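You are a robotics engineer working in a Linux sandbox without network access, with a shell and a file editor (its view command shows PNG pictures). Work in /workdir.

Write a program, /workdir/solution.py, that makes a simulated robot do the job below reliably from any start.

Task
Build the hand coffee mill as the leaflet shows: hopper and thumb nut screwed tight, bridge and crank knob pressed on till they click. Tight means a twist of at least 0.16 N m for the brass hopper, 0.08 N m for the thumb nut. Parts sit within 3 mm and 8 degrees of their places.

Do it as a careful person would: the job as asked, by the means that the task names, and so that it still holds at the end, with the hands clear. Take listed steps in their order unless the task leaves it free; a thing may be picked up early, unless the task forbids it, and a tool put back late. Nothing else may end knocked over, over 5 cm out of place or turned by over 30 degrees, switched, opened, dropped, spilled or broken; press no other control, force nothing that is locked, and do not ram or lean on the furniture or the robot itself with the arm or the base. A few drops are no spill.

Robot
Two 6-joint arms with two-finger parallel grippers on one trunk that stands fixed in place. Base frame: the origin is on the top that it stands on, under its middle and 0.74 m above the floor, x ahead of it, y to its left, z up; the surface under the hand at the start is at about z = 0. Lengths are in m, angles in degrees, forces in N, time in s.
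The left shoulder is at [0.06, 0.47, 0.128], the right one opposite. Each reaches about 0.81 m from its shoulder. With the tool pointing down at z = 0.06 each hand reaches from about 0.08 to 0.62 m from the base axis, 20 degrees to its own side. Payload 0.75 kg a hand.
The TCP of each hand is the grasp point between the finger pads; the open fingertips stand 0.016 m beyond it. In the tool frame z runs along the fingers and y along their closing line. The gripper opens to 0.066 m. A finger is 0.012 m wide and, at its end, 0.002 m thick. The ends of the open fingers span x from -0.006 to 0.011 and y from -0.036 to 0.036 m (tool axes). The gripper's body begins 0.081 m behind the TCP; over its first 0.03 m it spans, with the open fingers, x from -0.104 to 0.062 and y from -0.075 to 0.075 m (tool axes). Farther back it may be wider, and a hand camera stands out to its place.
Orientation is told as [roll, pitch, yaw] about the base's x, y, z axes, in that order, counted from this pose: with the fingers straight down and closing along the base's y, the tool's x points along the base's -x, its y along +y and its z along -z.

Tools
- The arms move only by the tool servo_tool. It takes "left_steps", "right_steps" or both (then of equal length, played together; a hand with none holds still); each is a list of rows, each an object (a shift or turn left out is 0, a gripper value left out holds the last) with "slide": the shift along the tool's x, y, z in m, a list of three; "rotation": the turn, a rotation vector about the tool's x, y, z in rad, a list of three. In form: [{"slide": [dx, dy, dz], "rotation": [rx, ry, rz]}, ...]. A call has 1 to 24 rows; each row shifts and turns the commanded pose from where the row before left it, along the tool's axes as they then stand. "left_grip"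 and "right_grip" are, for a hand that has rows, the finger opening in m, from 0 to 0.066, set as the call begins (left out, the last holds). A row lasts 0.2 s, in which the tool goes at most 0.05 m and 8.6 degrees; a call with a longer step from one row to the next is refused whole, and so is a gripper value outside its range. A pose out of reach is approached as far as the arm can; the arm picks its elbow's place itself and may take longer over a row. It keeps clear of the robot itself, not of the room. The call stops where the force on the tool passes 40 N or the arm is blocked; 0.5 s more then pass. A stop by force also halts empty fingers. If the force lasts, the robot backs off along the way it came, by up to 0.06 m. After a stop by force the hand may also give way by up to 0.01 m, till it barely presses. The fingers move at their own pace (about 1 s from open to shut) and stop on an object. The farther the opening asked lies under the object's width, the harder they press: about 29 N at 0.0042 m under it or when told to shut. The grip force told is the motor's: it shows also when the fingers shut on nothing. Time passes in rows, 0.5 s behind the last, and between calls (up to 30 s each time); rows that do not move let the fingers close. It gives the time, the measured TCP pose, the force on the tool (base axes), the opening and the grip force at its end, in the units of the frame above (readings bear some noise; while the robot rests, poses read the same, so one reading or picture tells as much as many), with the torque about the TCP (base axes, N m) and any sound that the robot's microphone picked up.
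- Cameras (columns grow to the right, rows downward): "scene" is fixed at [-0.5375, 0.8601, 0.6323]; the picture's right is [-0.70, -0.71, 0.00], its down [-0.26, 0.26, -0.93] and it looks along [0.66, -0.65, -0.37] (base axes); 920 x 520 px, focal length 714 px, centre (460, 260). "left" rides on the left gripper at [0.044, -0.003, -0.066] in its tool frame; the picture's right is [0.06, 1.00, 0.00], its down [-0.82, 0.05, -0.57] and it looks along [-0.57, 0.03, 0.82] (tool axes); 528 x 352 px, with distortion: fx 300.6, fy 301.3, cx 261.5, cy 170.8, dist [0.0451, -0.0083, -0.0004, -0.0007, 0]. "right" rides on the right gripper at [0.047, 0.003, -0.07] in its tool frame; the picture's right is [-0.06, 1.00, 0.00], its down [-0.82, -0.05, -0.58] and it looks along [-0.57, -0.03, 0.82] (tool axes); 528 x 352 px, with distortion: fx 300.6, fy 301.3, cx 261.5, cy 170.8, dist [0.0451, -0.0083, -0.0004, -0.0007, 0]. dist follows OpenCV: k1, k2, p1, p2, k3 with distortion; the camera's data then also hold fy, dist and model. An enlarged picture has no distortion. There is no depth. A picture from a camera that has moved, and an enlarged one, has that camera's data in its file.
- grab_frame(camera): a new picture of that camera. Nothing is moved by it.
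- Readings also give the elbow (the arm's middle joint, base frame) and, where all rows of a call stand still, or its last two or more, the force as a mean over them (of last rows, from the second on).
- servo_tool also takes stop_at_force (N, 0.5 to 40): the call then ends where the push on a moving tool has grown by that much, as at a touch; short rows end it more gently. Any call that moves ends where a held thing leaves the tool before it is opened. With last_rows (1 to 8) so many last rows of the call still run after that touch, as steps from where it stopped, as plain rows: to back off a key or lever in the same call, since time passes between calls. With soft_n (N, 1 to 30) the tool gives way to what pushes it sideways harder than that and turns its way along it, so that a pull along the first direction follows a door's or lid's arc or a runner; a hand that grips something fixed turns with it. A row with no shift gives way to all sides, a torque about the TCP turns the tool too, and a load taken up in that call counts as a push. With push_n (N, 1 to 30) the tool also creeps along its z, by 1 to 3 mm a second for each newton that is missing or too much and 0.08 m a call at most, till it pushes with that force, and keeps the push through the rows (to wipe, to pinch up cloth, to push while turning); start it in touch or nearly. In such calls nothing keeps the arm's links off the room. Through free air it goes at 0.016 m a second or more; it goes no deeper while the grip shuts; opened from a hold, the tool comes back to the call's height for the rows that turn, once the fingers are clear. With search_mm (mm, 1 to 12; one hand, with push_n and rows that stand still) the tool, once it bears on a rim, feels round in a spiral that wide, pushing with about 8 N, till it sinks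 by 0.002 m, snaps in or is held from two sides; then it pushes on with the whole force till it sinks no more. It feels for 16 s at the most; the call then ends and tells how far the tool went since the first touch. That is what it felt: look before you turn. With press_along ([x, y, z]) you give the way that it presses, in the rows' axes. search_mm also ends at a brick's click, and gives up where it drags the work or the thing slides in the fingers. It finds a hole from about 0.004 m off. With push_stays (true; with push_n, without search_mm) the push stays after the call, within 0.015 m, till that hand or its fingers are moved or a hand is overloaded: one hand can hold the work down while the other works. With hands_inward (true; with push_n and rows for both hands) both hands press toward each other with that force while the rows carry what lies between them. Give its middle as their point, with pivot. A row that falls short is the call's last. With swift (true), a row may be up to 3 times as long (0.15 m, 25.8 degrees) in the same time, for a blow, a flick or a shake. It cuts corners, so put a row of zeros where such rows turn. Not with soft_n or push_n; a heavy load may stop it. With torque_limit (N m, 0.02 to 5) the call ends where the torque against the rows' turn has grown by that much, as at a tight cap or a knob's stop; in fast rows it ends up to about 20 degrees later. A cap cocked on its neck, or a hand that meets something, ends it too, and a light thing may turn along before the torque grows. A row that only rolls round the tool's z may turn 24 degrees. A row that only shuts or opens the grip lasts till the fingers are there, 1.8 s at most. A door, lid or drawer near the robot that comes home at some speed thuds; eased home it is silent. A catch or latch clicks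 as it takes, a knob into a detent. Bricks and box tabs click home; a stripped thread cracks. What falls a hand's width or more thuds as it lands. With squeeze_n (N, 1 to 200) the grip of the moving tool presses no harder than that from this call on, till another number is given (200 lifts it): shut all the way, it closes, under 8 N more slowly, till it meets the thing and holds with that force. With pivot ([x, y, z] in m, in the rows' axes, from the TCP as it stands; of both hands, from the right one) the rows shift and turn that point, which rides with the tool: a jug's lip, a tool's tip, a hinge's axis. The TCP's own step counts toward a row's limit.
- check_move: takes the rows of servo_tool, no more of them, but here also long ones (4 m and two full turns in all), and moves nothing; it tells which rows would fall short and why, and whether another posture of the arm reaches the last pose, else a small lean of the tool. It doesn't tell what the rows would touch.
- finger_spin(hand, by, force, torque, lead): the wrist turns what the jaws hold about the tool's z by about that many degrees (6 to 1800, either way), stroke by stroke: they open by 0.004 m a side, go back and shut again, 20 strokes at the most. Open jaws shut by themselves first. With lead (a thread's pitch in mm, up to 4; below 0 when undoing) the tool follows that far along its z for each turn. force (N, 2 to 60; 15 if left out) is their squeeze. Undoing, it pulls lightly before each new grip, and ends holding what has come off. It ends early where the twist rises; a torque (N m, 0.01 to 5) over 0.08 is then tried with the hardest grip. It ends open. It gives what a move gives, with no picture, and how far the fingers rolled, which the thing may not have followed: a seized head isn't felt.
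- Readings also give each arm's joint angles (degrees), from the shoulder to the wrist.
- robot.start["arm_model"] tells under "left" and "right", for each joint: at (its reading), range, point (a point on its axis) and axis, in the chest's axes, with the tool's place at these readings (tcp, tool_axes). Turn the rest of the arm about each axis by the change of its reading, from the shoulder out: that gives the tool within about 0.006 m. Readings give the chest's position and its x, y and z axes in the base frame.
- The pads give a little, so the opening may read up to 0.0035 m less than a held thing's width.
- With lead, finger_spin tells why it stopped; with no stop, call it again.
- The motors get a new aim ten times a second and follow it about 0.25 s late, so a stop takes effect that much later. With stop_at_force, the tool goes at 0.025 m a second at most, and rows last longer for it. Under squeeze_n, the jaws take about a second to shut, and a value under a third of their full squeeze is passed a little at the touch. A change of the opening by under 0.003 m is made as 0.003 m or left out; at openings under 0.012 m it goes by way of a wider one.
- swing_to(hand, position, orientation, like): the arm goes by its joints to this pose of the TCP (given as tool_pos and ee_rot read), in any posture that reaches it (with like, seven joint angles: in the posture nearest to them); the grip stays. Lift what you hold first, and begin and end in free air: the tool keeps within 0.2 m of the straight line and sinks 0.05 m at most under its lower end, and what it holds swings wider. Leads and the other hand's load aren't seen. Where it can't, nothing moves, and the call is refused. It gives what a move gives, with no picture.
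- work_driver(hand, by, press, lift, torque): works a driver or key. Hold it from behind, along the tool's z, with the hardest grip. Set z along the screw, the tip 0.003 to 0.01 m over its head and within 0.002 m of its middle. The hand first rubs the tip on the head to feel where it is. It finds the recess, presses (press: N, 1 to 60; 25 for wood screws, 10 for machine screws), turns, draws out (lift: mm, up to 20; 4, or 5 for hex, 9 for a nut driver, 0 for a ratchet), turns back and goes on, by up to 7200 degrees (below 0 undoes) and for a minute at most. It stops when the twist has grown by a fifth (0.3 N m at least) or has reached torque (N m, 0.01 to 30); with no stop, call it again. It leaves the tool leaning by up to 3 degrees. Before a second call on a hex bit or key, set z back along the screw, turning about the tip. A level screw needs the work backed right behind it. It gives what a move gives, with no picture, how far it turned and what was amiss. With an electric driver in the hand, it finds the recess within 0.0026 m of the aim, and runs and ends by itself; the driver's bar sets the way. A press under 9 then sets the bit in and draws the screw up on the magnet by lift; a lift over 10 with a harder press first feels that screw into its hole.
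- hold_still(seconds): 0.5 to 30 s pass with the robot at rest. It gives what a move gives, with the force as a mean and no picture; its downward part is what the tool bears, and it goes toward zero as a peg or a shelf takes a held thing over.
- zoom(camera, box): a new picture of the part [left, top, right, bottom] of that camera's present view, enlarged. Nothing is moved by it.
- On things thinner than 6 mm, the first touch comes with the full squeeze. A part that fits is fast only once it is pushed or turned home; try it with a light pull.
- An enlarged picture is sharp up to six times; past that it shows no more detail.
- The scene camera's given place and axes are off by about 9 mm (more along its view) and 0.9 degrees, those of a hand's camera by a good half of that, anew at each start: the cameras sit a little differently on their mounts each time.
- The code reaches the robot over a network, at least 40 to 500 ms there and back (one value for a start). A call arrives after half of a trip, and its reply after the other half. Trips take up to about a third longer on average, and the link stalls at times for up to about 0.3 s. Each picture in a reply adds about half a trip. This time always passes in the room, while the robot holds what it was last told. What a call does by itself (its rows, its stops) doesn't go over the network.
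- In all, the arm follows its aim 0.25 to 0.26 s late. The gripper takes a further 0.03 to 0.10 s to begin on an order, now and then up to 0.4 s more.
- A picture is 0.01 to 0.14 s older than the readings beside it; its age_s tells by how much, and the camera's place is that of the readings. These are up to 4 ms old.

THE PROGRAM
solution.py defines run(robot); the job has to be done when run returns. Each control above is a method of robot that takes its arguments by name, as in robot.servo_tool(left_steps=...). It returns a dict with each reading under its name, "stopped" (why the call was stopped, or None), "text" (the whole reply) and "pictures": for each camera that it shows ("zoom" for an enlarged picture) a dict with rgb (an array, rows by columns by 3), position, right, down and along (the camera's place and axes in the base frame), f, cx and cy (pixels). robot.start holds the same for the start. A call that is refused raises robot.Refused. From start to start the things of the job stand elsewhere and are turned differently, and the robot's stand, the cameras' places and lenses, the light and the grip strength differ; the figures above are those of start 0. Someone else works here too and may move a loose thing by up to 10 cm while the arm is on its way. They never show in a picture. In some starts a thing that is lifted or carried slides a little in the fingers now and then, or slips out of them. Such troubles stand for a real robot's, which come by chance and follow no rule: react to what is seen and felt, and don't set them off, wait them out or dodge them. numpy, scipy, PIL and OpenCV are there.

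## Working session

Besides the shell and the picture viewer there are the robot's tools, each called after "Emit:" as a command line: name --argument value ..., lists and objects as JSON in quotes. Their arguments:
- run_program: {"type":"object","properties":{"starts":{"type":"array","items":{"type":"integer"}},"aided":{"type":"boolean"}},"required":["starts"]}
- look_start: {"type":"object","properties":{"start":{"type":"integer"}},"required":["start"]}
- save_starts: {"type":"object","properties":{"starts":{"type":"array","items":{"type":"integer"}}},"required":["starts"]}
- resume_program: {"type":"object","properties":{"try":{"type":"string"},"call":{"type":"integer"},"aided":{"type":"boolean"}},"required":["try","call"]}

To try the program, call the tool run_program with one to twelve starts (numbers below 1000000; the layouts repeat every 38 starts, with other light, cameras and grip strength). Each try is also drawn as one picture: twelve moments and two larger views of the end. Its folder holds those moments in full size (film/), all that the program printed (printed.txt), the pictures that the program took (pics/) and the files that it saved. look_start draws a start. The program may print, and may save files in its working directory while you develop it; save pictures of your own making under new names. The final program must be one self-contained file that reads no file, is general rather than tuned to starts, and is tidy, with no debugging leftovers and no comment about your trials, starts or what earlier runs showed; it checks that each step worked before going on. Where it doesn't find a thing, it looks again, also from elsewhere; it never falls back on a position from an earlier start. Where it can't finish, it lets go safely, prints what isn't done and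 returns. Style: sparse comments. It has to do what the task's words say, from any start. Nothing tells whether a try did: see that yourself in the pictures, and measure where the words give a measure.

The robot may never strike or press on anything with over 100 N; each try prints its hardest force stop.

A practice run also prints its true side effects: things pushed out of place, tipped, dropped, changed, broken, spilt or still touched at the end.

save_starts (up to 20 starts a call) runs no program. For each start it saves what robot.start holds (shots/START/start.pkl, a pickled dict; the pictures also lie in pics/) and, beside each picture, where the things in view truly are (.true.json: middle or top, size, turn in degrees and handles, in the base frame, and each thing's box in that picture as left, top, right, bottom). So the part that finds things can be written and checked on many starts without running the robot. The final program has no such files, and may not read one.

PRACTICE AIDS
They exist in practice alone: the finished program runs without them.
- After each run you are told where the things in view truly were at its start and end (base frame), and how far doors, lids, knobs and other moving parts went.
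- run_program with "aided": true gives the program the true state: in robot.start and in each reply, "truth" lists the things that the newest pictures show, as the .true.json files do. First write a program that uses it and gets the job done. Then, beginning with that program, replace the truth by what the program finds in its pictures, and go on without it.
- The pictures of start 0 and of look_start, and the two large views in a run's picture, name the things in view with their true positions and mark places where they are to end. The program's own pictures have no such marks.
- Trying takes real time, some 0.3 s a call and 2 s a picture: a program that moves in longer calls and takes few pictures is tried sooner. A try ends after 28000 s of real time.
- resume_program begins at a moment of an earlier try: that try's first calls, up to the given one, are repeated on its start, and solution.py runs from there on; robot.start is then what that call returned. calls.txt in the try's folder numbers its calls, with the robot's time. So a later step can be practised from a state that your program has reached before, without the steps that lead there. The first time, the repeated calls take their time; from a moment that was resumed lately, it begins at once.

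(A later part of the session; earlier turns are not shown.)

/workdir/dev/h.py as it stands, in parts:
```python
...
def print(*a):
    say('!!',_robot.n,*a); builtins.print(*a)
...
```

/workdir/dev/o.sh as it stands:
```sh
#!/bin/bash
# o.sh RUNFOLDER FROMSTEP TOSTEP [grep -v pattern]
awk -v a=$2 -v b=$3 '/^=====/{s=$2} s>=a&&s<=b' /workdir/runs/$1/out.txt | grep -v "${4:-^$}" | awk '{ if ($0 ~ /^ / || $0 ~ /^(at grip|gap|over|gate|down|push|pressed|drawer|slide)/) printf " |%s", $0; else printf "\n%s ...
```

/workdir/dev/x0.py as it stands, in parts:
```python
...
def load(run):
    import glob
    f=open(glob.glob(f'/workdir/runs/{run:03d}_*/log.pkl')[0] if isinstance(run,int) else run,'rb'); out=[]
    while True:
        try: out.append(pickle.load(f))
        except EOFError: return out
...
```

View /tmp/a.png

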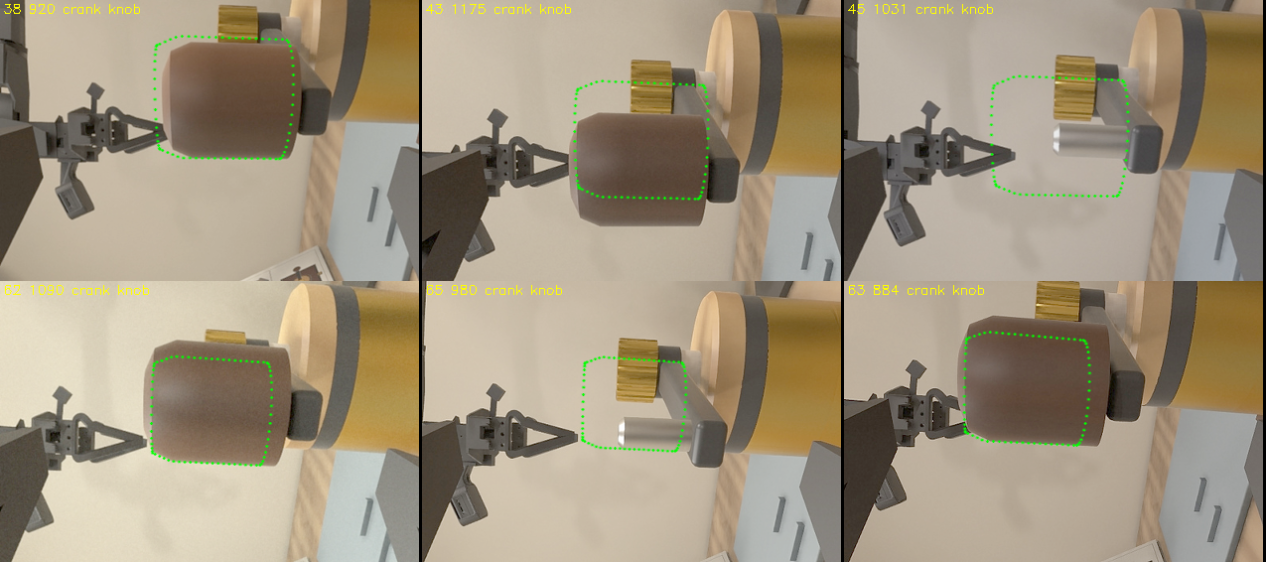

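```bash
cd /workdir/dev; cat > slips.py <<'E'
import x0,glob,sys,numpy as np
for r in sorted(glob.glob(f'/workdir/runs/{sys.argv[1]}_*')):
    L=[x for x in x0.load(r+'/log.pkl')]; held=None
    for k,(n,name,kw,d) in enumerate(L):
        if name=='note' and kw.get('tag')=='held': held=(kw['view'][0],n)
        if 'left the tool' in d.get('text',''):
            s='left' if 'left_steps' in kw else 'right'
            prev=[x for x in L[:k] if s+'_tool_pos' in x[3]][-1][3]
            g=[x for x in L[:k] if x[2].get(s+'_grip')==0][-1]
            print(r[-7:],n,s,held,'grip@',g[0],'dt',round(d['time']-g[3]['time']),'at',g[3][s+'_tool_pos'],'from',prev[s+'_tool_pos'],'to',d[s+'_tool_pos'],len(kw[s+'_steps']),d['stopped'][:18],'gap',d[s+'_finger_gap'],'thud' in d['text'])
E
python3 slips.py '04[24]'; cd ..; W=1100 dev/o.sh 044_start72 11 12 | cut -c1-1100; W=700 dev/o.sh 044_start44 11 11 "^try\|^exam" | head -4;  W=500 dev/o.sh 044_start54 13 13 "^try\|^exam" | head -8
```

```text
start44 138 right None grip@ 137 dt 4 at [0.3855, -0.006, 0.0989] from [0.3855, -0.006, 0.0989] to [0.2373, 0.0066, 0.1139] 22 stopped in row 13  gap 0.0 False
start44 443 left ('hopper', 442) grip@ 440 dt 5 at [0.339, 0.2631, 0.0542] from [0.3378, 0.2645, 0.0714] to [0.2505, 0.1685, 0.1691] 23 stopped in row 6 ( gap 0.0 False
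start62 133 left None grip@ 132 dt 4 at [0.426, 0.0164, 0.0966] from [0.426, 0.0164, 0.0966] to [0.2552, 0.0111, 0.1051] 24 stopped in row 18  gap 0.0 False
start71 612 left ('bridge', 560) grip@ 611 dt 2 at [0.2643, 0.1423, 0.0234] from [0.2643, 0.1423, 0.0234] to [0.2603, 0.1442, 0.0351] 7 stopped in row 4 ( gap 0.0 False
start44 135 right None grip@ 134 dt 4 at [0.386, -0.0055, 0.0991] from [0.386, -0.0055, 0.0991] to [0.2431, 0.0062, 0.1071] 22 stopped in row 12  gap 0.0 False
start44 416 left ('spindle', 372) grip@ 415 dt 2 at [0.5159, 0.1767, 0.0278] from [0.5159, 0.1767, 0.0278] to [0.515, 0.1776, 0.0496] 7 stopped in row 7 ( gap 0.0 False
start44 441 left ('cone burr', 440) grip@ 438 dt 7 at [0.5079, 0.1747, 0.0319] from [0.5091, 0.1745, 0.0511] to [0.4109, 0.1533, 0.0794] 24 stopped in row 11  gap 0.0 False
start44 695 right ('lid', 691) grip@ 686 dt 15 at [0.2055, -0.3056, 0.0245] from [0.1937, -0.003, 0.2167] to [0.1939, -0.0046, 0.2162] 4 stopped in row 4 ( gap 0.0 False
start62 137 left None grip@ 136 dt 5 at [0.4263, 0.0158, 0.0969] from [0.4263, 0.0158, 0.0969] to [0.1982, -0.0017, 0.1056] 24 stopped in row 20  gap 0.0 False
start65 793 left ('thumb nut', 782) grip@ 574 dt 430 at [0.2868, 0.1687, 0.0284] from [0.1802, 0.0904, 0.1755] to [0.197, 0.0912, 0.1776] 7 stopped in row 5 ( gap 0.0138 False
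start72 604 right ('lid', 587) grip@ 582 dt 35 at [0.2114, -0.1935, 0.0289] from [0.1885, 0.0127, 0.2177] to [0.1909, 0.0129, 0.2033] 7 stopped in row 4 ( gap 0.0196 False
start72 1161 right ('thumb nut', 1062) grip@ 1159 dt 12 at [0.1892, 0.0082, 0.2043] from [0.1889, 0.0086, 0.2038] to [0.1874, 0.0143, 0.2078] 21 stopped in row 19  gap 0.0 False

===== 11 the lid call 573 t 1679 | see#576 lid 0.80 
examined lid 0.80 0 1 lid [210.0 -205.2 14.8] 0.053
grip lid 1.79 (0.00 0.066 [59.8 1.1 125.3 3.2 51.7 2.4]) | see#578 lid 0.76 141 [0.17 -0.08 0.13 0.01 0.04 -0.01] |at grip [-0.35 -0.06 0.66] |gap 58.1 | held#584 lid 0.78 133 [-0.76 -1.13 -0.17 -0.33 0.11 -0.01] | see#586 mill 0.73 50 [1.23 0.32 -0.46 -0.01 -0.10 0.42] | held#587 lid 0.71 133 [-0.03 -0.03 0.02 -0.07 0.16 -0.01] | built#588 spindle 0.46 24 [-0.33 0.53 -0.01 -0.23 0.05 -0.00] |over 0.189 [0 0 3.3 0.2 0.1 0.0] |gate 0.189 0 -4.4 |down 0.166 17.6 |push 7.0 38.4 4.6 |push 7.0 37.8 8.8 
!! 604 Trouble: the right arm stopped in row 4 (right hand): the held thing left the tool. |push 7.0 44.4 14.1 |push 14.0 34.9 13.9 |push 14.0 16.3 9.6 |push 14.0 -6.4 6.5 |push 14.0 -7.5 15.6 |push 21.0 -7.7 25.3 |pressed lid -7.7 | see#620 mill 0.82 539 [1.3 -1.1 -0.1 -0.2 0 0.2] | built#621 lid 0.54 121 [-0.1 -0.5 -8.5 0.1 -0.1 0.0]
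TRUE case [195.0 5.0] y93 t0 z0..90 | bearing [0.00 1.00] y24 t0 z146..155 | spindle [0.00 0.00] y-158 t0 z59..188 | burr [0.00 1.00] y-149 t0 z86..106 | burr [0.00 1.00] y-24 t0 z80..106 | hopper [0.00 0.00] y129 t0 z80..142 | bridge [0.00 0.00] y11 t0 z136..150
===== 12 the spacer call 622 t 1800 | see#624 spacer 0.87 
examined spacer 0.87 0.67 1 spacer [206.7 -282.0 14.3] 0.227
grip spacer 0.55 (0.00 0.030 [51.5 -10.2 138.6 3.2 49.7 -5.9]) | see#626 spacer 0.93 64 [0.23 -0.09 0.72 0.05 0.02 0.00] |at grip [0.62 0.19 0.16] |gap 16.3 | held#633 spacer 0.75 44 [-0.28 -0.33 -0.65 -0.27 0.14 -0.00] | see#635 mill 0.47 113 [-0.11 -0.34 -0.42 0.46 -0.12 -0.35] | held#636 spacer 0.83 44 [-0.1 0.0 -1.6 -0.2 0.1 0] | built#637 spindle 0.62 59 [1.5 0.4 0.0 0.5 -0.1 0.0] |over 0.189 [-0.8 -1.1 2.5 -0.5 0.3 0.1] |gate 0.189 0 -3.9 |down 0.171 6.1 |push 7.0 10.2 13.4 |push 7.0 -0.38 1.54 |push 7.0 -6.3 15.1 |push 7.0 -6.6 6.3 |push 14.0 -6.7 13.5 |push 21.0 -6.7 17.6 |pressed spacer -6.7 | see#661 mill 0.65 376 [0.00 0.61 0.09 -0.51 0.07 0.36] | built#662 spacer 0.93 38 [-0.7 -2.8 -4.5 -0.1 -0.1 0.0]
TRUE case [195.0 5.0] y93 t0 z0..90 | bearing [0.00 0.00] y24 t0 z146..154 | spindle [0.00 0.00] y-157 t0 z59..188 | burr [0.00 1.00] y-148 t0 z86..106 | burr [0.00 1.00] y-24 t0 z80..106 | spacer [0.00 0.00] y37 t0 z154..162 | hopper [0.00 0.00] y129 t0 z80..142 | bridge [0.00 0.00] y11 t0 z136..150

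===== 11 the lid call 676 t 1887 | see#679 lid 0.73 | see#681 lid 0.71 
grip lid 5.3 (0.00 0.066 [58.4 -17.7 147.4 -13.9 45.9 -3.3]) | see#683 lid 0.79 140 [-0.95 0.07 -0.39 0.25 0.37 0.07] |at grip [0.05 0.57 0.16] |gap 58.1 | held#688 lid 0.81 134 [-0.12 -0.26 -0.53 -0.31 0.52 -0.06] | see#690 mill 0.63 116 [-0.2 -2.1 0.2 0.2 0.0 0.1] | held#691 lid 0.71 135 [0.1 0.1 -5.0 0.3 0.1 0] | built#692 spindle 0.74 60 [-1.5 1.2 0.0 0.5 0.8 0.0]
!! 695 Trouble: the right arm stopped in row 4 (right hand): the held thing left the tool. | see#724 lid 0.32 | see#793 lid 0.170 | see#819 lid 0.37 | see#821 lid 0.38 | see#841 lid 0.58 | see#843 lid 0.43 

===== 13 the crank call 636 t 1882 | see#638 crank 0.80 | see#640 crank 0.69 
grip crank 9.2 (0.00 0.022 [50.2 13.6 104.3 -6.0 69.5 86.8]) | see#642 crank 0.66 167 [-0.6 1.0 -0.5 1.7 0.5 0.4] |at grip [-0.05 0.59 0.48] |gap 10.7 | held#648 crank 0.65 147 [-0.16 0.59 0.02 -0.83 -0.40 -0.69]
!! 648 Trouble: the crank is held askew.
grip crank 9.1 (0.00 0.022 [89.6 -1.0 126.2 1.0 54.4 92.5])
grip crank 8.1 (0.00 0.022 [89.0 -2.5 128.0 1.0 54.1 51.9])
grip crank 7.0 (0.00 0.022 [87.3 -3.2 128.9 1.0 54.0 10.2])
grip crank 7.6 (0.00 0.022 [85.5 -2.9 128.5 0.9 54.0 -31.6])
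```

```bash
cd /workdir && ls && wc -l src/*.py && cat src/p9*.py
```

```text
dev
pics
runs
shots
solution.py
src
start0
tab.py
    90 src/p0_base.py
   130 src/p1_shape.py
   135 src/p2_parts.py
   170 src/p3_fit.py
   263 src/p4_arm.py
    81 src/p5_calib.py
   124 src/p6_room.py
   262 src/p6a_find.py
   242 src/p7_bench.py
   266 src/p8_hands.py
   598 src/p9_mill.py
  2361 total


# ---------------------------------------------------------------- building the mill

SITE = pose((0.195, 0, 0), EZ * 90 * DEG)
TOP = 0.1885
PIN = 0.078
INWARD = -98 * DEG
TIPS = np.array([0.004, 0, TIP])
NUDGES = [(x * MM, y * MM, 0) for x, y in ((0, 0), (0, 0), (1.3, 0), (-1.3, 0), (0, 1.3), (0, -1.3), (0, 0))]
TWISTS = [(0, 0, a * DEG) for a in (0, 20, -20, 10, -10, 30, -30)]
FORCES = np.array([7, 14, 21, 26])
ROCKS = (0 * EX, EX, EY, -EX, -EY)


def flattened(T):
    return pose(T[:3, 3] * (1, 1, 0), EZ * heading(T[:3, 0]))


def between(A, B, count):
    return [nudged(A, gap_to(A, B) * share) for share in np.linspace(0, 1, count + 1)[1:]]


class Mill(Handler):
    fresh = None  # the part that has been let go on the mill and is not yet known to be home
    drawer_forces = (1, 2.5)

    def part(self, kind):
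        return next((part for part in self.built if part.kind is kind), None)

    def axis(self, z):
        """A pose on the mill's axis; high up it follows the spindle, which leans a little."""
        spindle = self.part(SPINDLE)
        aside = spindle.T[:2, 2] * np.interp(z, (0.15, 0.172, TOP), (0, 0.092, TOP - 0.08)) if spindle else (0, 0)
        return self.case.T @ pose((*aside, z))

    def upright_at(self, arm, z, x=0.0):
        """The hand, facing as it does, with its fingertips at a height on the axis."""
        return pose(self.axis(z)[:3, 3] + TIP * EZ, hand_turn(heading(-arm.tool()[:3, 0]))) @ pose(-x * EX)

    def tips_height(self, arm):
        return apply(inv(self.case.T) @ arm.tool(), TIPS)[2]

    def set_on(self, kind, T):
        self.fresh = Thing(kind, T)
        self.built.append(self.fresh)

    def release(self, arm, more=0.009):
        self.set_on(arm.held.kind, inv(self.case.T) @ arm.tool() @ arm.held.T)
        self.let_go(arm, more)

    def disown(self, why):
        """The newest part is not where it belongs, so it counts as loose again."""
        part, self.fresh = self.built.pop(), None
        self.loose.insert(0, Thing(part.kind, self.case.T @ part.T))
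        raise Trouble('the %s %s' % (part.kind.name, why))

    def note_fall(self, thing):
        T = inv(self.case.T) @ thing.T
        if thing.kind is not CASE and norm(T[:2, 3]) < 4 * MM and T[2, 3] < (TOP if self.part(SPINDLE) else 0.095):
            self.set_on(thing.kind, T)
        else:
            super().note_fall(thing)

    # ------------------------------------------------------------ looking at the mill

    def see_mill(self, arm, reach=0.008):
        """Corrects the mill's pose for this posture of the arm, if enough of it shows; finds it again if it has moved."""
        firm = [(part.kind.shape, part.T) for part in self.built if part.kind not in (SPINDLE, CRANK, NUT, KNOB) and part is not self.fresh]
        view = arm.look(self.axis(0.06)[:3, 3], 0.19)
        prior = stiffness((4 * MM, 4 * MM, 1.5 * MM), (0.3 * DEG, 0.3 * DEG, 3 * DEG))
        fit = match(view, Group([(CASE.shape, np.eye(4))] + firm), flattened(self.case.T), prior, reach)
        note('mill', view, fit, self.case.T)  #D
        if fit.count < 70:
            return
        if fit.score < 0.35 or norm(gap_to(fit.T, self.case.T)[:2]) > 0.8 * reach:
            if arm.held:
                self.park(arm)
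            self.sight_case(self.other(arm) if arm.held else arm)
            raise Trouble('the mill was not where it had been')
        self.case.T = fit.T

    def see_part(self, arm, part, starts, prior, reach, middle, size):
        view = arm.look(apply(self.case.T @ part.T, middle), size)
        others = [(thing.kind.shape, thing.T) for thing, own in zip(self.mill(), [None] + self.built) if own is not part]
        fit = max((match(view, part.kind.shape, self.case.T @ start, prior, reach, others) for start in starts),
                  key=lambda fit: fit.score * min(fit.count, 40))
        note(part.kind.name, view, fit, self.case.T @ part.T, 'built')  #D
        return fit.score * (fit.count > 15), inv(self.case.T) @ fit.T

    def see_spindle(self, arm):
        spindle = self.part(SPINDLE)
        prior = stiffness((3 * MM, 3 * MM, 0.5 * MM), (1.5 * DEG, 1.5 * DEG, DEG))
        score, T = self.see_part(arm, spindle, [spindle.T], prior, 0.006, (0, 0, 0.115), 0.06)
        if score > 0.3:
            turn = rot(turn_between(EZ, apply(T, SPINDLE.height * EZ) - 0.08 * EZ))
            spindle.T = pose(0.08 * EZ, turn) @ pose(-0.0205 * EZ)

    def see_crank(self, arm, spread=8):
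        crank = self.part(CRANK)
        yaws = heading(crank.T[:3, 0]) + np.arange(-spread, spread + 1, 4 if spread < 10 else 6) * DEG
        starts = [pose(crank.T[:3, 3], EZ * yaw) @ pose(turn=EY * droop * DEG) for yaw in yaws for droop in (1, 7)]
        prior = stiffness((1.5 * MM, 1.5 * MM, MM), (3 * DEG, 3 * DEG, 10 * DEG))
        score, T = self.see_part(arm, crank, starts, prior, 0.003, (0.04, 0, 0.008), 0.13 + 0.001 * spread)
        if score > 0.35:
            crank.T = T
        return score > 0.35

    def view_crank(self, arm):
        for turn, lean, spread in ((0, 15, 36), (35, 10, 60), (-35, 10, 180)):
            self.visit(arm, apply(self.case.T, (0.025, 0, 0.17)), 0.18, turn, lean)
            self.see_mill(arm)
            if self.see_crank(arm, spread):
                return
        raise Trouble('the crank is not to be seen on the mill')

    def seen_above(self, arm, seat):
        """How far above its seat the newest part is seen; it is given up if it is not on the axis."""
        part = self.fresh
        heights = [part.T[2, 3], seat, seat + 0.005]
        for turn in (0, 40):
            self.visit(arm, self.axis(heights[0] + part.kind.height / 2)[:3, 3], 0.19, turn, 8)
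            self.see_mill(arm)
            starts = [pose(z * EZ, EZ * heading(part.T[:3, 0])) for z in heights]
            score, T = self.see_part(arm, part, starts, stiffness(3 * MM, 3 * DEG), 0.004, part.kind.middle, part.kind.size + 0.02)
            if score > 0.35 and norm(T[:2, 3]) < 3.5 * MM and tilt_of(T) < 8 * DEG:
                part.T = T
                return T[2, 3] - seat
        self.disown('is not in its seat')

    # ------------------------------------------------------------ the case and the drawer

    def place_case(self):
        """Brings the case, which is too heavy to lift, to where both hands reach over it."""
        for _ in range(12):
            if self.at_site():
                views = ((0, 5, 0.22), (60, 0, 0.22), (-60, 0, 0.22), (-105, 12, 0.24))
                self.face_front([self.sight_case(arm, *view) for arm in self.arms[::-1] for view in views])
                if self.at_site(1.3):
                    return
            for thing in [thing for thing in self.loose if 0.08 < thing.middle[0] < 0.5 and abs(thing.middle[1]) < 0.095]:
                self.rearrange(self.locate(thing.kind, thing))
            self.slide_case(min(self.arms, key=lambda arm: norm(self.case.middle - arm.shoulder)))
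        raise Trouble('the case will not go to its place')

    def at_site(self, slack=1.0):
        off = gap_to(self.case.T, SITE) / slack
        return norm(off[:2]) < 0.014 and abs(off[5]) < 8 * DEG

    def next_stands(self):
        """Where to drag the case, best first. The fingers only turn it while it slides along x, so that may take several legs."""
        here = flattened(self.case.T)
        needed = gap_to(here, SITE)[5]
        space = Space(self.clutter([self.case]) + [board.solids[0] for board in self.boards])
        rim = np.vstack([Shape().loop(oblong(half, half, z), 10).points for half, z in ((62, 5), (56, 30), (56, 60))] + [CASE.shape.corners[:8]])

        def turn_within(dx):
            return min(8 * abs(dx), 70 * DEG)

        def stand(place, share):
            most = turn_within(place[0] - here[0, 3])
            return pose((*place, 0), EZ * (heading(here[:3, 0]) + share * np.clip(needed, -most, most)))

        def cost(T):
            room = np.array([space.distances(apply(step, rim)).min() for step in between(here, T, 8)])
            off = gap_to(T, SITE)
            rest = abs(off[5]) - 0.8 * turn_within(off[0])
            legs = (norm(off[:2]) > MM) + (rest > 5 * DEG) * 2 + max(rest, 0) / (100 * DEG)
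            tight = np.maximum(0.003 - room, 0).mean() / MM - 20 * min(room[4:].min(), 0.012)
            return legs + tight + 3 * abs(T[1, 3] - here[1, 3]) + 2 * abs(off[1]) + abs(T[0, 3] - here[0, 3])

        places = product((0.195, 0.24, 0.29, 0.335), np.arange(-0.06, 0.05, 0.012))
        places = [place for place in places if abs(place[0] - here[0, 3]) > 0.035] + [SITE[:2, 3]] * (norm(gap_to(here, SITE)[:2]) > 0.01)
        return sorted((min((stand(place, share) for place in places), key=cost) for share in (1, 0.5, 0)), key=cost)

    def slide_case(self, arm):
        def usable(arm, held):
            postures, path = [arm.solve(self.case.T @ inv(held))], between(self.case.T, goal, 6)
            for T in path:
                postures.append(arm.solve(T @ inv(held), postures[-1]) if arm.room(postures[-1]) > 0 else None)
            travel = unit(gap_to(self.case.T, goal)[:3])
            return strain(arm, *postures) + 15 * abs((path[2] @ inv(held))[:3, 0] @ travel)

        self.sight_case(arm)
        for goal in self.next_stands():
            grip = self.plan_grip(arm, self.case, UPRIGHT + (25,), usable)
            if grip:
                break
        if not grip or not self.close_on(arm, self.case, grip):
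            return
        held, first = arm.held.T, self.case.T
        goal = goal @ pose(turn=EZ * np.clip(gap_to(first, goal)[5] / 4, -3 * DEG, 3 * DEG))
        try:
            for _ in range(2):
                off = gap_to(flattened(arm.tool() @ held), goal)
                say('slide', off / U)  #D
                if norm(off[:2]) > 5 * MM:
                    arm.move(shifted(goal, EZ * (arm.tool() @ held)[2, 3]) @ inv(held), 0.06,
                             force=7 * EZ + 2 * unit(off[:3]) * min(norm(off[:3]) / 0.015, 1))
        finally:
            last = flattened(arm.tool() @ held)
            self.case.T = last @ pose(turn=EZ * gap_to(last, first)[5] * 0.45)
            self.calibration.new_stand(self.case.T)
        self.let_go(arm, OPEN)
        self.rise(arm, 0.04)
        self.sight_case(arm)
        say('  slid', gap_to(last, self.case.T) / U)  #D

    def drawer_at(self, out, up=0.0, aside=0.0, yaw=0.0):
        return self.case.T @ pose(np.array([aside, 38 - out, 14 + up]) * MM, EZ * yaw * DEG) @ pose(-0.045 * EY)

    def pusher(self, out, z=0.024):
        """The left hand with its fingers behind the drawer's knob."""
        return self.case.T @ pose((0, -0.0782 - out, z + TIP), hand_turn(90 * DEG))

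    def face_opening(self):
        if not self.at_site(1.8):
            self.place_case()
        self.park(self.right)
        self.go(self.left, self.left.solve(self.pusher(0.06, 0.085)), OPEN)
        self.see_mill(self.left)

    def slide_drawer(self):
        """One rear corner goes in first; then the drawer is moved over against that side and straightened."""
        def usable(arm, held):
            if abs(held[1, 3]) > 0.01 or abs(held[1, 0]) < 0.7:
                return np.inf
            return self.plan_put(arm, held, self.drawer_at(108, 3), 0.07, turns=[0])[0] + 20 * (held[0, 1] > 0)

        def move(*where):
            arm.move(self.drawer_at(*where) @ inv(arm.held.T), 0.03, learn=False)
            say('drawer', where, gap_to(self.drawer_at(*where), arm.tool() @ arm.held.T) / U)  #D
            return (inv(self.drawer_at(*where)) @ arm.tool() @ arm.held.T)[1, 3] > -0.009

        self.face_opening()
        arm = self.fetch(DRAWER, usable)
        self.go(arm, arm.solve(self.drawer_at(112, 12) @ inv(arm.held.T)))
        for _ in range(3):
            self.see_held(arm)
            arm.settle(self.drawer_at(106, 2.5, -4, 8) @ inv(arm.held.T))
            way_in = ((100, 2, -4, 8), (97, 0, -4, 8), (88.5, 0, -4, 8), (88.5, 0, 1.5, 8), (86.5, 0, 1.5, 3), (80, 0, 1, 0), (66,), (46,))
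            if all(move(*where) for where in way_in):
                self.release(arm, OPEN)
                return self.rise(arm, 0.05)
            move(112, 3)
        raise Trouble('the drawer does not go into its opening')

    def push_drawer(self):
        arm, drawer = self.left, self.fresh
        self.face_opening()
        arm.move(self.pusher(0.07), 0.06, 0)
        arm.settle(self.pusher(0.065), MM, 2)
        arm.move(self.pusher(0.002), 0.04, learn=False)
        inward = self.case.T[:3, 1]
        for force in self.drawer_forces:
            arm.move(self.pusher(-0.001), 0.03, force=inward * force)
            out = (self.pusher(0) - arm.tool())[:3, 3] @ inward
            say('drawer out', force, out / MM)  #D
            if out < 1.2 * MM:
                break
        arm.move(self.pusher(out + 0.02), 0.05, learn=False)
        self.rise(arm, 0.07)
        drawer.T = pose((0, -0.0065, 0.014))
        self.visit(arm, apply(self.case.T, (0, -0.05, 0.035)), 0.2, -105, 12)
        self.see_mill(arm, 0.014)
        starts = [shifted(drawer.T, -EY * out) for out in (0, 0.004, 0.01, 0.02)]
        score, T = self.see_part(arm, drawer, starts, stiffness((MM, 5 * MM, MM), DEG), 0.003, (0, -0.055, 0.02), 0.09)
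        marks = opening_marks(arm.look(self.case.middle, 0.2), self.case.T)
        say('  opening', np.array(marks))  #D
        if marks and marks[0] > 0.6:
            drawer.T = pose((0, -0.11, 0))
            self.disown('is not in the case')
        if score > 0.35 and T[1, 3] < -0.009:
            self.drawer_forces = (3, self.drawer_forces[1] + 1.5)
            raise Trouble('the drawer is not shut')

    def fit_drawer(self):
        if not self.fresh:
            self.slide_drawer()
        self.push_drawer()

    # ------------------------------------------------------------ the parts on the axis

    def lower(self, kind, gates, bottom, target=None, look=None, first=None, leans=UPRIGHT, turns=ALL_ROUND):
        """Fetches a part and lowers it through the heights at which it has to find a hole or a shaft."""
        target = target or self.axis
        on_spindle = self.part(SPINDLE) is not None
        start = max(gates[0][0], TOP if on_spindle else 0.092) + 0.012
        ahead = 0.9 * kind.radius + 0.002 if gates[0][0] >= TOP else 0.0

        def plan(arm, held):
            if kind is CRANK and held[0, 0] > -0.5:
                return np.inf, None
            return self.plan_put(arm, held, target(bottom), start - bottom, ahead, turns, [self.case])

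        def hand(z, x=0.0, y=0.0, twist=0.0):
            return target(z) @ pose((x, y, 0), EZ * (turn + twist)) @ inv(arm.held.T)

        def height():
            return (inv(target(0)) @ arm.tool() @ arm.held.T)[2, 3]

        def stand_off():
            return shifted(hand(start), -ahead * hand(start)[:3, 0] * (1, 1, 0))

        def look_again(high):
            self.see_mill(arm)
            self.see_held(arm)
            if high and ahead:
                (look or self.see_spindle)(arm)

        arm = self.fetch(kind, lambda arm, held: plan(arm, held)[0], leans)
        if first:
            first()
        turn = plan(arm, arm.held.T)[1]
        if turn is None:
            raise Trouble('the %s is held askew' % kind.name)
        self.go(arm, arm.solve(stand_off()))
        look_again(True)
        arm.move(hand(start - 0.005), 0.04)
        for gate, tries in gates:
            for count, nudge in enumerate(tries):
                if count and not any(nudge):
                    arm.move(hand(start if gate >= TOP else gate + 0.006), 0.04, learn=False)
                    if gate >= TOP:
                        arm.move(stand_off(), 0.04)
                    look_again(gate >= TOP)
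                elif count:
                    arm.move(hand(gate + 0.004, *tries[count - 1]), 0.04, learn=False)
                free = gate == gates[0][0]
                arm.move(hand(gate + 0.003, *nudge), 0.04, learn=free)
                if free:
                    arm.settle(hand(gate + 0.003, *nudge))
                say('over', gate, gap_to(hand(gate), arm.tool()) / U)  #D
                arm.move(hand(gate - 0.006, *nudge), 0.03, learn=False)
                if tries is TWISTS and -4 * MM < height() - gate < -1.6 * MM:
                    arm.move(hand(gate - 0.008, *nudge), 0.03, learn=False)
                say('gate', gate, count, (height() - gate) / MM)  #D
                if height() < gate - (4 if tries is TWISTS else 1.6) * MM:
                    break
            else:
                if gate - bottom > 0.005:
                    raise Trouble('the %s does not go on' % kind.name)
        for z in np.linspace(gate - 0.006, bottom - MM, int((gate - bottom) / 0.025) + 2)[1:]:
            arm.move(hand(z), 0.04, learn=False)
            say('down', z, (height() - z) / MM)  #D
            if height() > z + 0.005:
                break
        return arm, hand, height

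    def drive(self, arm, at, above, home, forces):
        """Pushes down, harder whenever it sticks, till it has been pushed firmly and is home."""
        for force in forces:
            for _ in range(12):
                before = above()
                try:
                    arm.move(at(before - 0.003), 0.02, force=-EZ * force)
                except Overload:
                    say('push', force, above() / MM, 99)  #D
                    return
                say('push', force, above() / MM, arm.force, arm.clicked or '')  #D
                if above() < -0.008 or force > 20 and home():
                    return
                if before - above() < 1.2 * MM:
                    break
            if arm.force > 27:
                return

    def come_over(self, arm, z, gap):
        """Brings the empty hand, from wherever it is, to a height on the axis."""
        if norm((arm.tool() - self.axis(0))[:2, 3]) > 0.012:
            self.make_way(arm)
            over = pose(self.axis(0.205 + TIP)[:3, 3], hand_turn(heading(self.case.middle - arm.shoulder)))
            self.go(arm, arm.solve(over), max(gap, 0.02))
            self.see_mill(arm)
            arm.settle(self.upright_at(arm, 0.2, 0.004))
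        arm.move(self.upright_at(arm, z, 0.004), 0.05, learn=False)

    def press(self, arm, seat, top, gap, forces=FORCES):
        """Presses the newest part with the fingertips, `top` above its foot, and gives how far above its seat it stays."""
        def above():
            return self.tips_height(arm) - top - seat

        def home():
            return arm.clicked if part.kind is BRIDGE else above() < MM + 0.02 * gap

        def at(by):
            return self.upright_at(arm, seat + top + by, 0.004) @ pose(TIPS, rock * 0.6 * MM / gap) @ pose(-TIPS)

        part, arm.clicked = self.fresh, False
        self.come_over(arm, part.T[2, 3] + top + 0.009, gap)
        for count, rock in enumerate(ROCKS[:len(forces) + 1]):
            clear = at(part.T[2, 3] - seat + 0.006)
            arm.move(clear, 0.05, gap)
            arm.settle(clear, 0.7 * MM, 3)
            self.drive(arm, at, above, home, forces * (1 + 0.05 * count))
            result = above()
            say('pressed', part.kind.name, result / MM)  #D
            part.T = pose(EZ * (seat + max(result, 0)), EZ * heading(part.T[:3, 0]))
            if home():
                break
        self.rise(arm, 0.02)
        return result

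    def press_home(self, seat, top, gap, forces=FORCES):
        """Presses till the newest part is felt or seen at its seat."""
        part, arm = self.fresh, self.arm_for(self.fresh.kind)
        if abs(self.press(arm, seat, top, gap, forces)) > 1.3 * MM + 0.02 * gap:
            above = self.seen_above(arm, seat)
            if above > 4 * MM and part.kind is CRANK:
                self.disown('has not found the flats of the spindle')
            if above > 1.6 * MM:
                raise Trouble('the %s is not right down' % part.kind.name)
        part.T[2, 3] = seat

    def stack(self, kind, gates, seat, gap, drop=0.0):
        if not self.fresh:
            self.release(self.lower(kind, [(gate, NUDGES) for gate in gates], seat + drop)[0])
        self.press_home(seat, kind.height, gap)

    def fit_spindle(self):
        """The fingers start it straight; when they slip, the palm takes over."""
        if not self.fresh:
            arm, hand, height = self.lower(SPINDLE, [(0.084, NUDGES)], 0.079, leans=STEEP[:11])
            self.drive(arm, lambda by: hand(0.0595 + by), lambda: height() - 0.0595, lambda: height() < 0.072, FORCES[:3])
            self.release(arm, 0.006)
        self.press_home(0.0595, 0.032, 0.013)

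    def screw(self, arm, rest, home, pitch, tips, opening, limit, tight, step):
        """Turns the newest part clockwise stroke by stroke with the last joint, till the twist beyond its friction passes `tight`."""
        way, push, idle = -arm.sign, 2.5, []
        self.come_over(arm, rest + tips, opening)
        for stroke in range(int((rest - home) / pitch * 1.125) + 5):
            z = max(rest - stroke * pitch / 1.125, home) + tips
            self.let_go(arm, opening - arm.gap)
            arm.settle(self.upright_at(arm, z), 0.8 * MM, 3)
            arm.roll(-way * 160 * DEG)
            idle.append(abs(arm.twist))
            arm.settle(self.upright_at(arm, z), 0.8 * MM, 3)
            arm.grip(0)
            if arm.gap < 2 * self.fresh.kind.radius - 4 * MM:
                break
            enough = tight + np.clip(np.median(idle), 0.06, 0.15)
            stopped = arm.roll(way * 160 * DEG, push, torque_limit=limit)
            say('stroke', stroke, stopped, arm.q[5] / DEG, arm.twist, 'idle', idle[-1], arm.gap / MM, gap_to(self.upright_at(arm, z), arm.tool())[:3] / MM)  #D
            for _ in range(int(100 / step) if stopped else 0):
                if way * arm.q[5] > 168 * DEG or arm.twist > enough:
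                    break
                arm.roll(arm.q[5] + way * step * DEG, push)
                say('  twist', arm.q[5] / DEG, arm.twist, arm.gap / MM)  #D
            if arm.twist > enough:
                return True
        return False

    def fit_hopper(self):
        arm = self.left
        if not self.fresh:
            self.lower(HOPPER, [(0.09, NUDGES)], 0.086)
            self.release(arm, OPEN)
        tight = self.screw(arm, 0.086, 0.08, 3 * MM, 0.03, OPEN, 0.2, 0.26, 1.5)
        self.let_go(arm, OPEN)
        self.rise(arm, 0.02)
        if self.seen_above(arm, 0.08) > 1.8 * MM or not tight:
            raise Trouble('the hopper is not screwed down')
        self.fresh.T = pose(0.08 * EZ)

    def fit_crank(self):
        if not self.fresh:
            self.release(self.lower(CRANK, [(TOP, NUDGES), (0.178, TWISTS)], 0.169, turns=[0])[0])
            self.rise(self.right, 0.03)
        self.press_home(0.169, 0.008, 0.013, FORCES[:3])

    def fork(self, angle, out):
        """The left hand lying level, with a finger at each side of the crank's pin."""
        place = apply(self.case.T, level(angle) * PIN + 0.181 * EZ) - out * level(INWARD)
        return pose(place, hand_turn(INWARD, 80 * DEG)) @ pose(0.003 * EX, EZ * np.pi)

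    def hold_crank(self):
        arm, crank = self.left, self.part(CRANK)
        self.view_crank(arm)
        angle = heading(crank.T[:3, 0])
        self.go(arm, arm.solve(self.fork(angle, 0.047)), 0.03)
        arm.settle(self.fork(angle, 0.04), MM, 2)
        arm.move(self.fork(angle, 0.007), 0.04)
        arm.grip(0.014)
        arm.busy = True
        for share in np.linspace(1, 0, int(abs(angle) / (15 * DEG)) + 2)[1:]:
            arm.move(self.fork(angle * share, 0.007), 0.04, learn=False)
        crank.T = pose(turn=-angle * EZ) @ crank.T

    def fit_nut(self):
        """The spindle would turn along, so the left hand holds the crank meanwhile."""
        arm = self.right
        if self.fresh:
            self.hold_crank()
        else:
            self.lower(NUT, [(TOP, NUDGES)], 0.184, first=self.hold_crank)
            self.release(arm)
        tight = self.screw(arm, 0.184, 0.1785, MM, 0.004, 0.034, 0.15, 0.12, 4)
        arm.roll(arm.q[5] + arm.sign * 14 * DEG, 1)
        self.let_go(arm, 0.011)
        self.press_home(0.1785, NUT.height, 0.008, FORCES[:1] - 2)
        self.back_off(self.left)
        if not tight:
            raise Trouble('the thumb nut is not tight')

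    def pin(self, z):
        return self.case.T @ self.part(CRANK).T @ pose((PIN, 0, z - 0.169))

    def click_knob(self):
        """Pressing from above would lever the crank, so the left hand pinches knob and crank together."""
        arm, knob = self.left, self.fresh

        def pinch(out, T):
            turn = hand_turn(INWARD, 88 * DEG) @ rot(-EZ * 90 * DEG)
            return pose(apply(self.case.T @ T, 0.0115 * EZ), turn) @ pose((-0.003, 0, -0.006 - out))

        self.view_crank(arm)
        knob.T = inv(self.case.T) @ self.pin(0.178)
        self.go(arm, arm.solve(pinch(0.045, knob.T)), OPEN)
        score, T = self.see_part(arm, knob, [knob.T], stiffness(3 * MM, 3 * DEG), 0.008, KNOB.middle, 0.07)
        if score < 0.35:
            knob.T[2, 3] = 0
            self.disown('is not on its pin')
        arm.settle(pinch(0.03, T), MM, 2)
        arm.move(pinch(0, T), 0.04)
        arm.settle(pinch(0, T), 0.7 * MM, 3)
        arm.clicked = False
        arm.grip(0)
        arm.grip(None)
        say('pinch', arm.gap / MM, arm.clicked)  #D
        clicked = arm.clicked
        knob.T = pose(turn=-heading(T[:3, 3]) * EZ) @ T
        if abs(heading(T[:3, 3])) > 2 * DEG:
            arm.move(shifted(arm.tool(), self.case.T[:3, :3] @ (knob.T - T)[:3, 3]), 0.03, learn=False)
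        self.let_go(arm, OPEN)
        self.back_off(arm)
        if not clicked:
            raise Trouble('the knob has not clicked')

    def fit_knob(self):
        if not self.fresh:
            arm = self.right
            self.lower(KNOB, [(0.195, NUDGES)], 0.178, self.pin, self.see_crank, lambda: self.view_crank(arm), STEEP[:7])
            self.release(arm)
            arm.move(arm.tool() @ pose(-0.03 * EZ), 0.05, learn=False)
        self.click_knob()

    def clear_hands(self):
        for arm in self.arms:
            if arm.held:
                self.lay_down(arm)
            self.park(arm)

    def steps(self):
        return [('finding the case', self.calibrate),
                ('finding the parts', self.survey),
                ('placing the case', self.place_case),
                ('the drawer', self.fit_drawer),
                ('the lower bearing', lambda: self.stack(BEARING, [0.08], 0.076, 0.013)),
                ('the spindle', self.fit_spindle),
                ('the cone burr', lambda: self.stack(CONE, [TOP], 0.086, 0.011, 0.008)),
                ('the ring burr', lambda: self.stack(RING, [0.09], 0.08, 0.041)),
                ('the hopper', self.fit_hopper),
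                ('the bridge', lambda: self.stack(BRIDGE, [TOP, 0.142], 0.136, 0.05, 0.0015)),
                ('the upper bearing', lambda: self.stack(BEARING, [TOP], 0.146, 0.013, 0.004)),
                ('the lid', lambda: self.stack(LID, [TOP], 0.15, 0.02)),
                ('the spacer', lambda: self.stack(SPACER, [TOP], 0.161, 0.011)),
                ('the crank', self.fit_crank),
                ('the thumb nut', self.fit_nut),
                ('the crank knob', self.fit_knob),
                ('clearing the hands', self.clear_hands)]

    def attempt(self, step, troubles):
        """Tries a step a few times, with the hands freed in between."""
        for _ in range(6):
            try:
                step()
                self.fresh, self.purposes, self.tried = None, {}, []
                return True
            except troubles as trouble:
                print('Trouble: %s.' % trouble)
            for arm in self.arms:
                try:
                    self.back_off(arm)
                except troubles as trouble:
                    print('Trouble: %s.' % trouble)
        return False


def run(robot):
    mill, troubles = Mill(robot), (Trouble, robot.Refused)
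    steps = mill.steps()
    for number, (_, step) in enumerate(steps):
        if not mill.attempt(step, troubles):
            print('Not done: %s.' % ', '.join(name for name, _ in steps[number:-1]))
            mill.attempt(mill.clear_hands, troubles)
            return
    print('The mill is built.')
```

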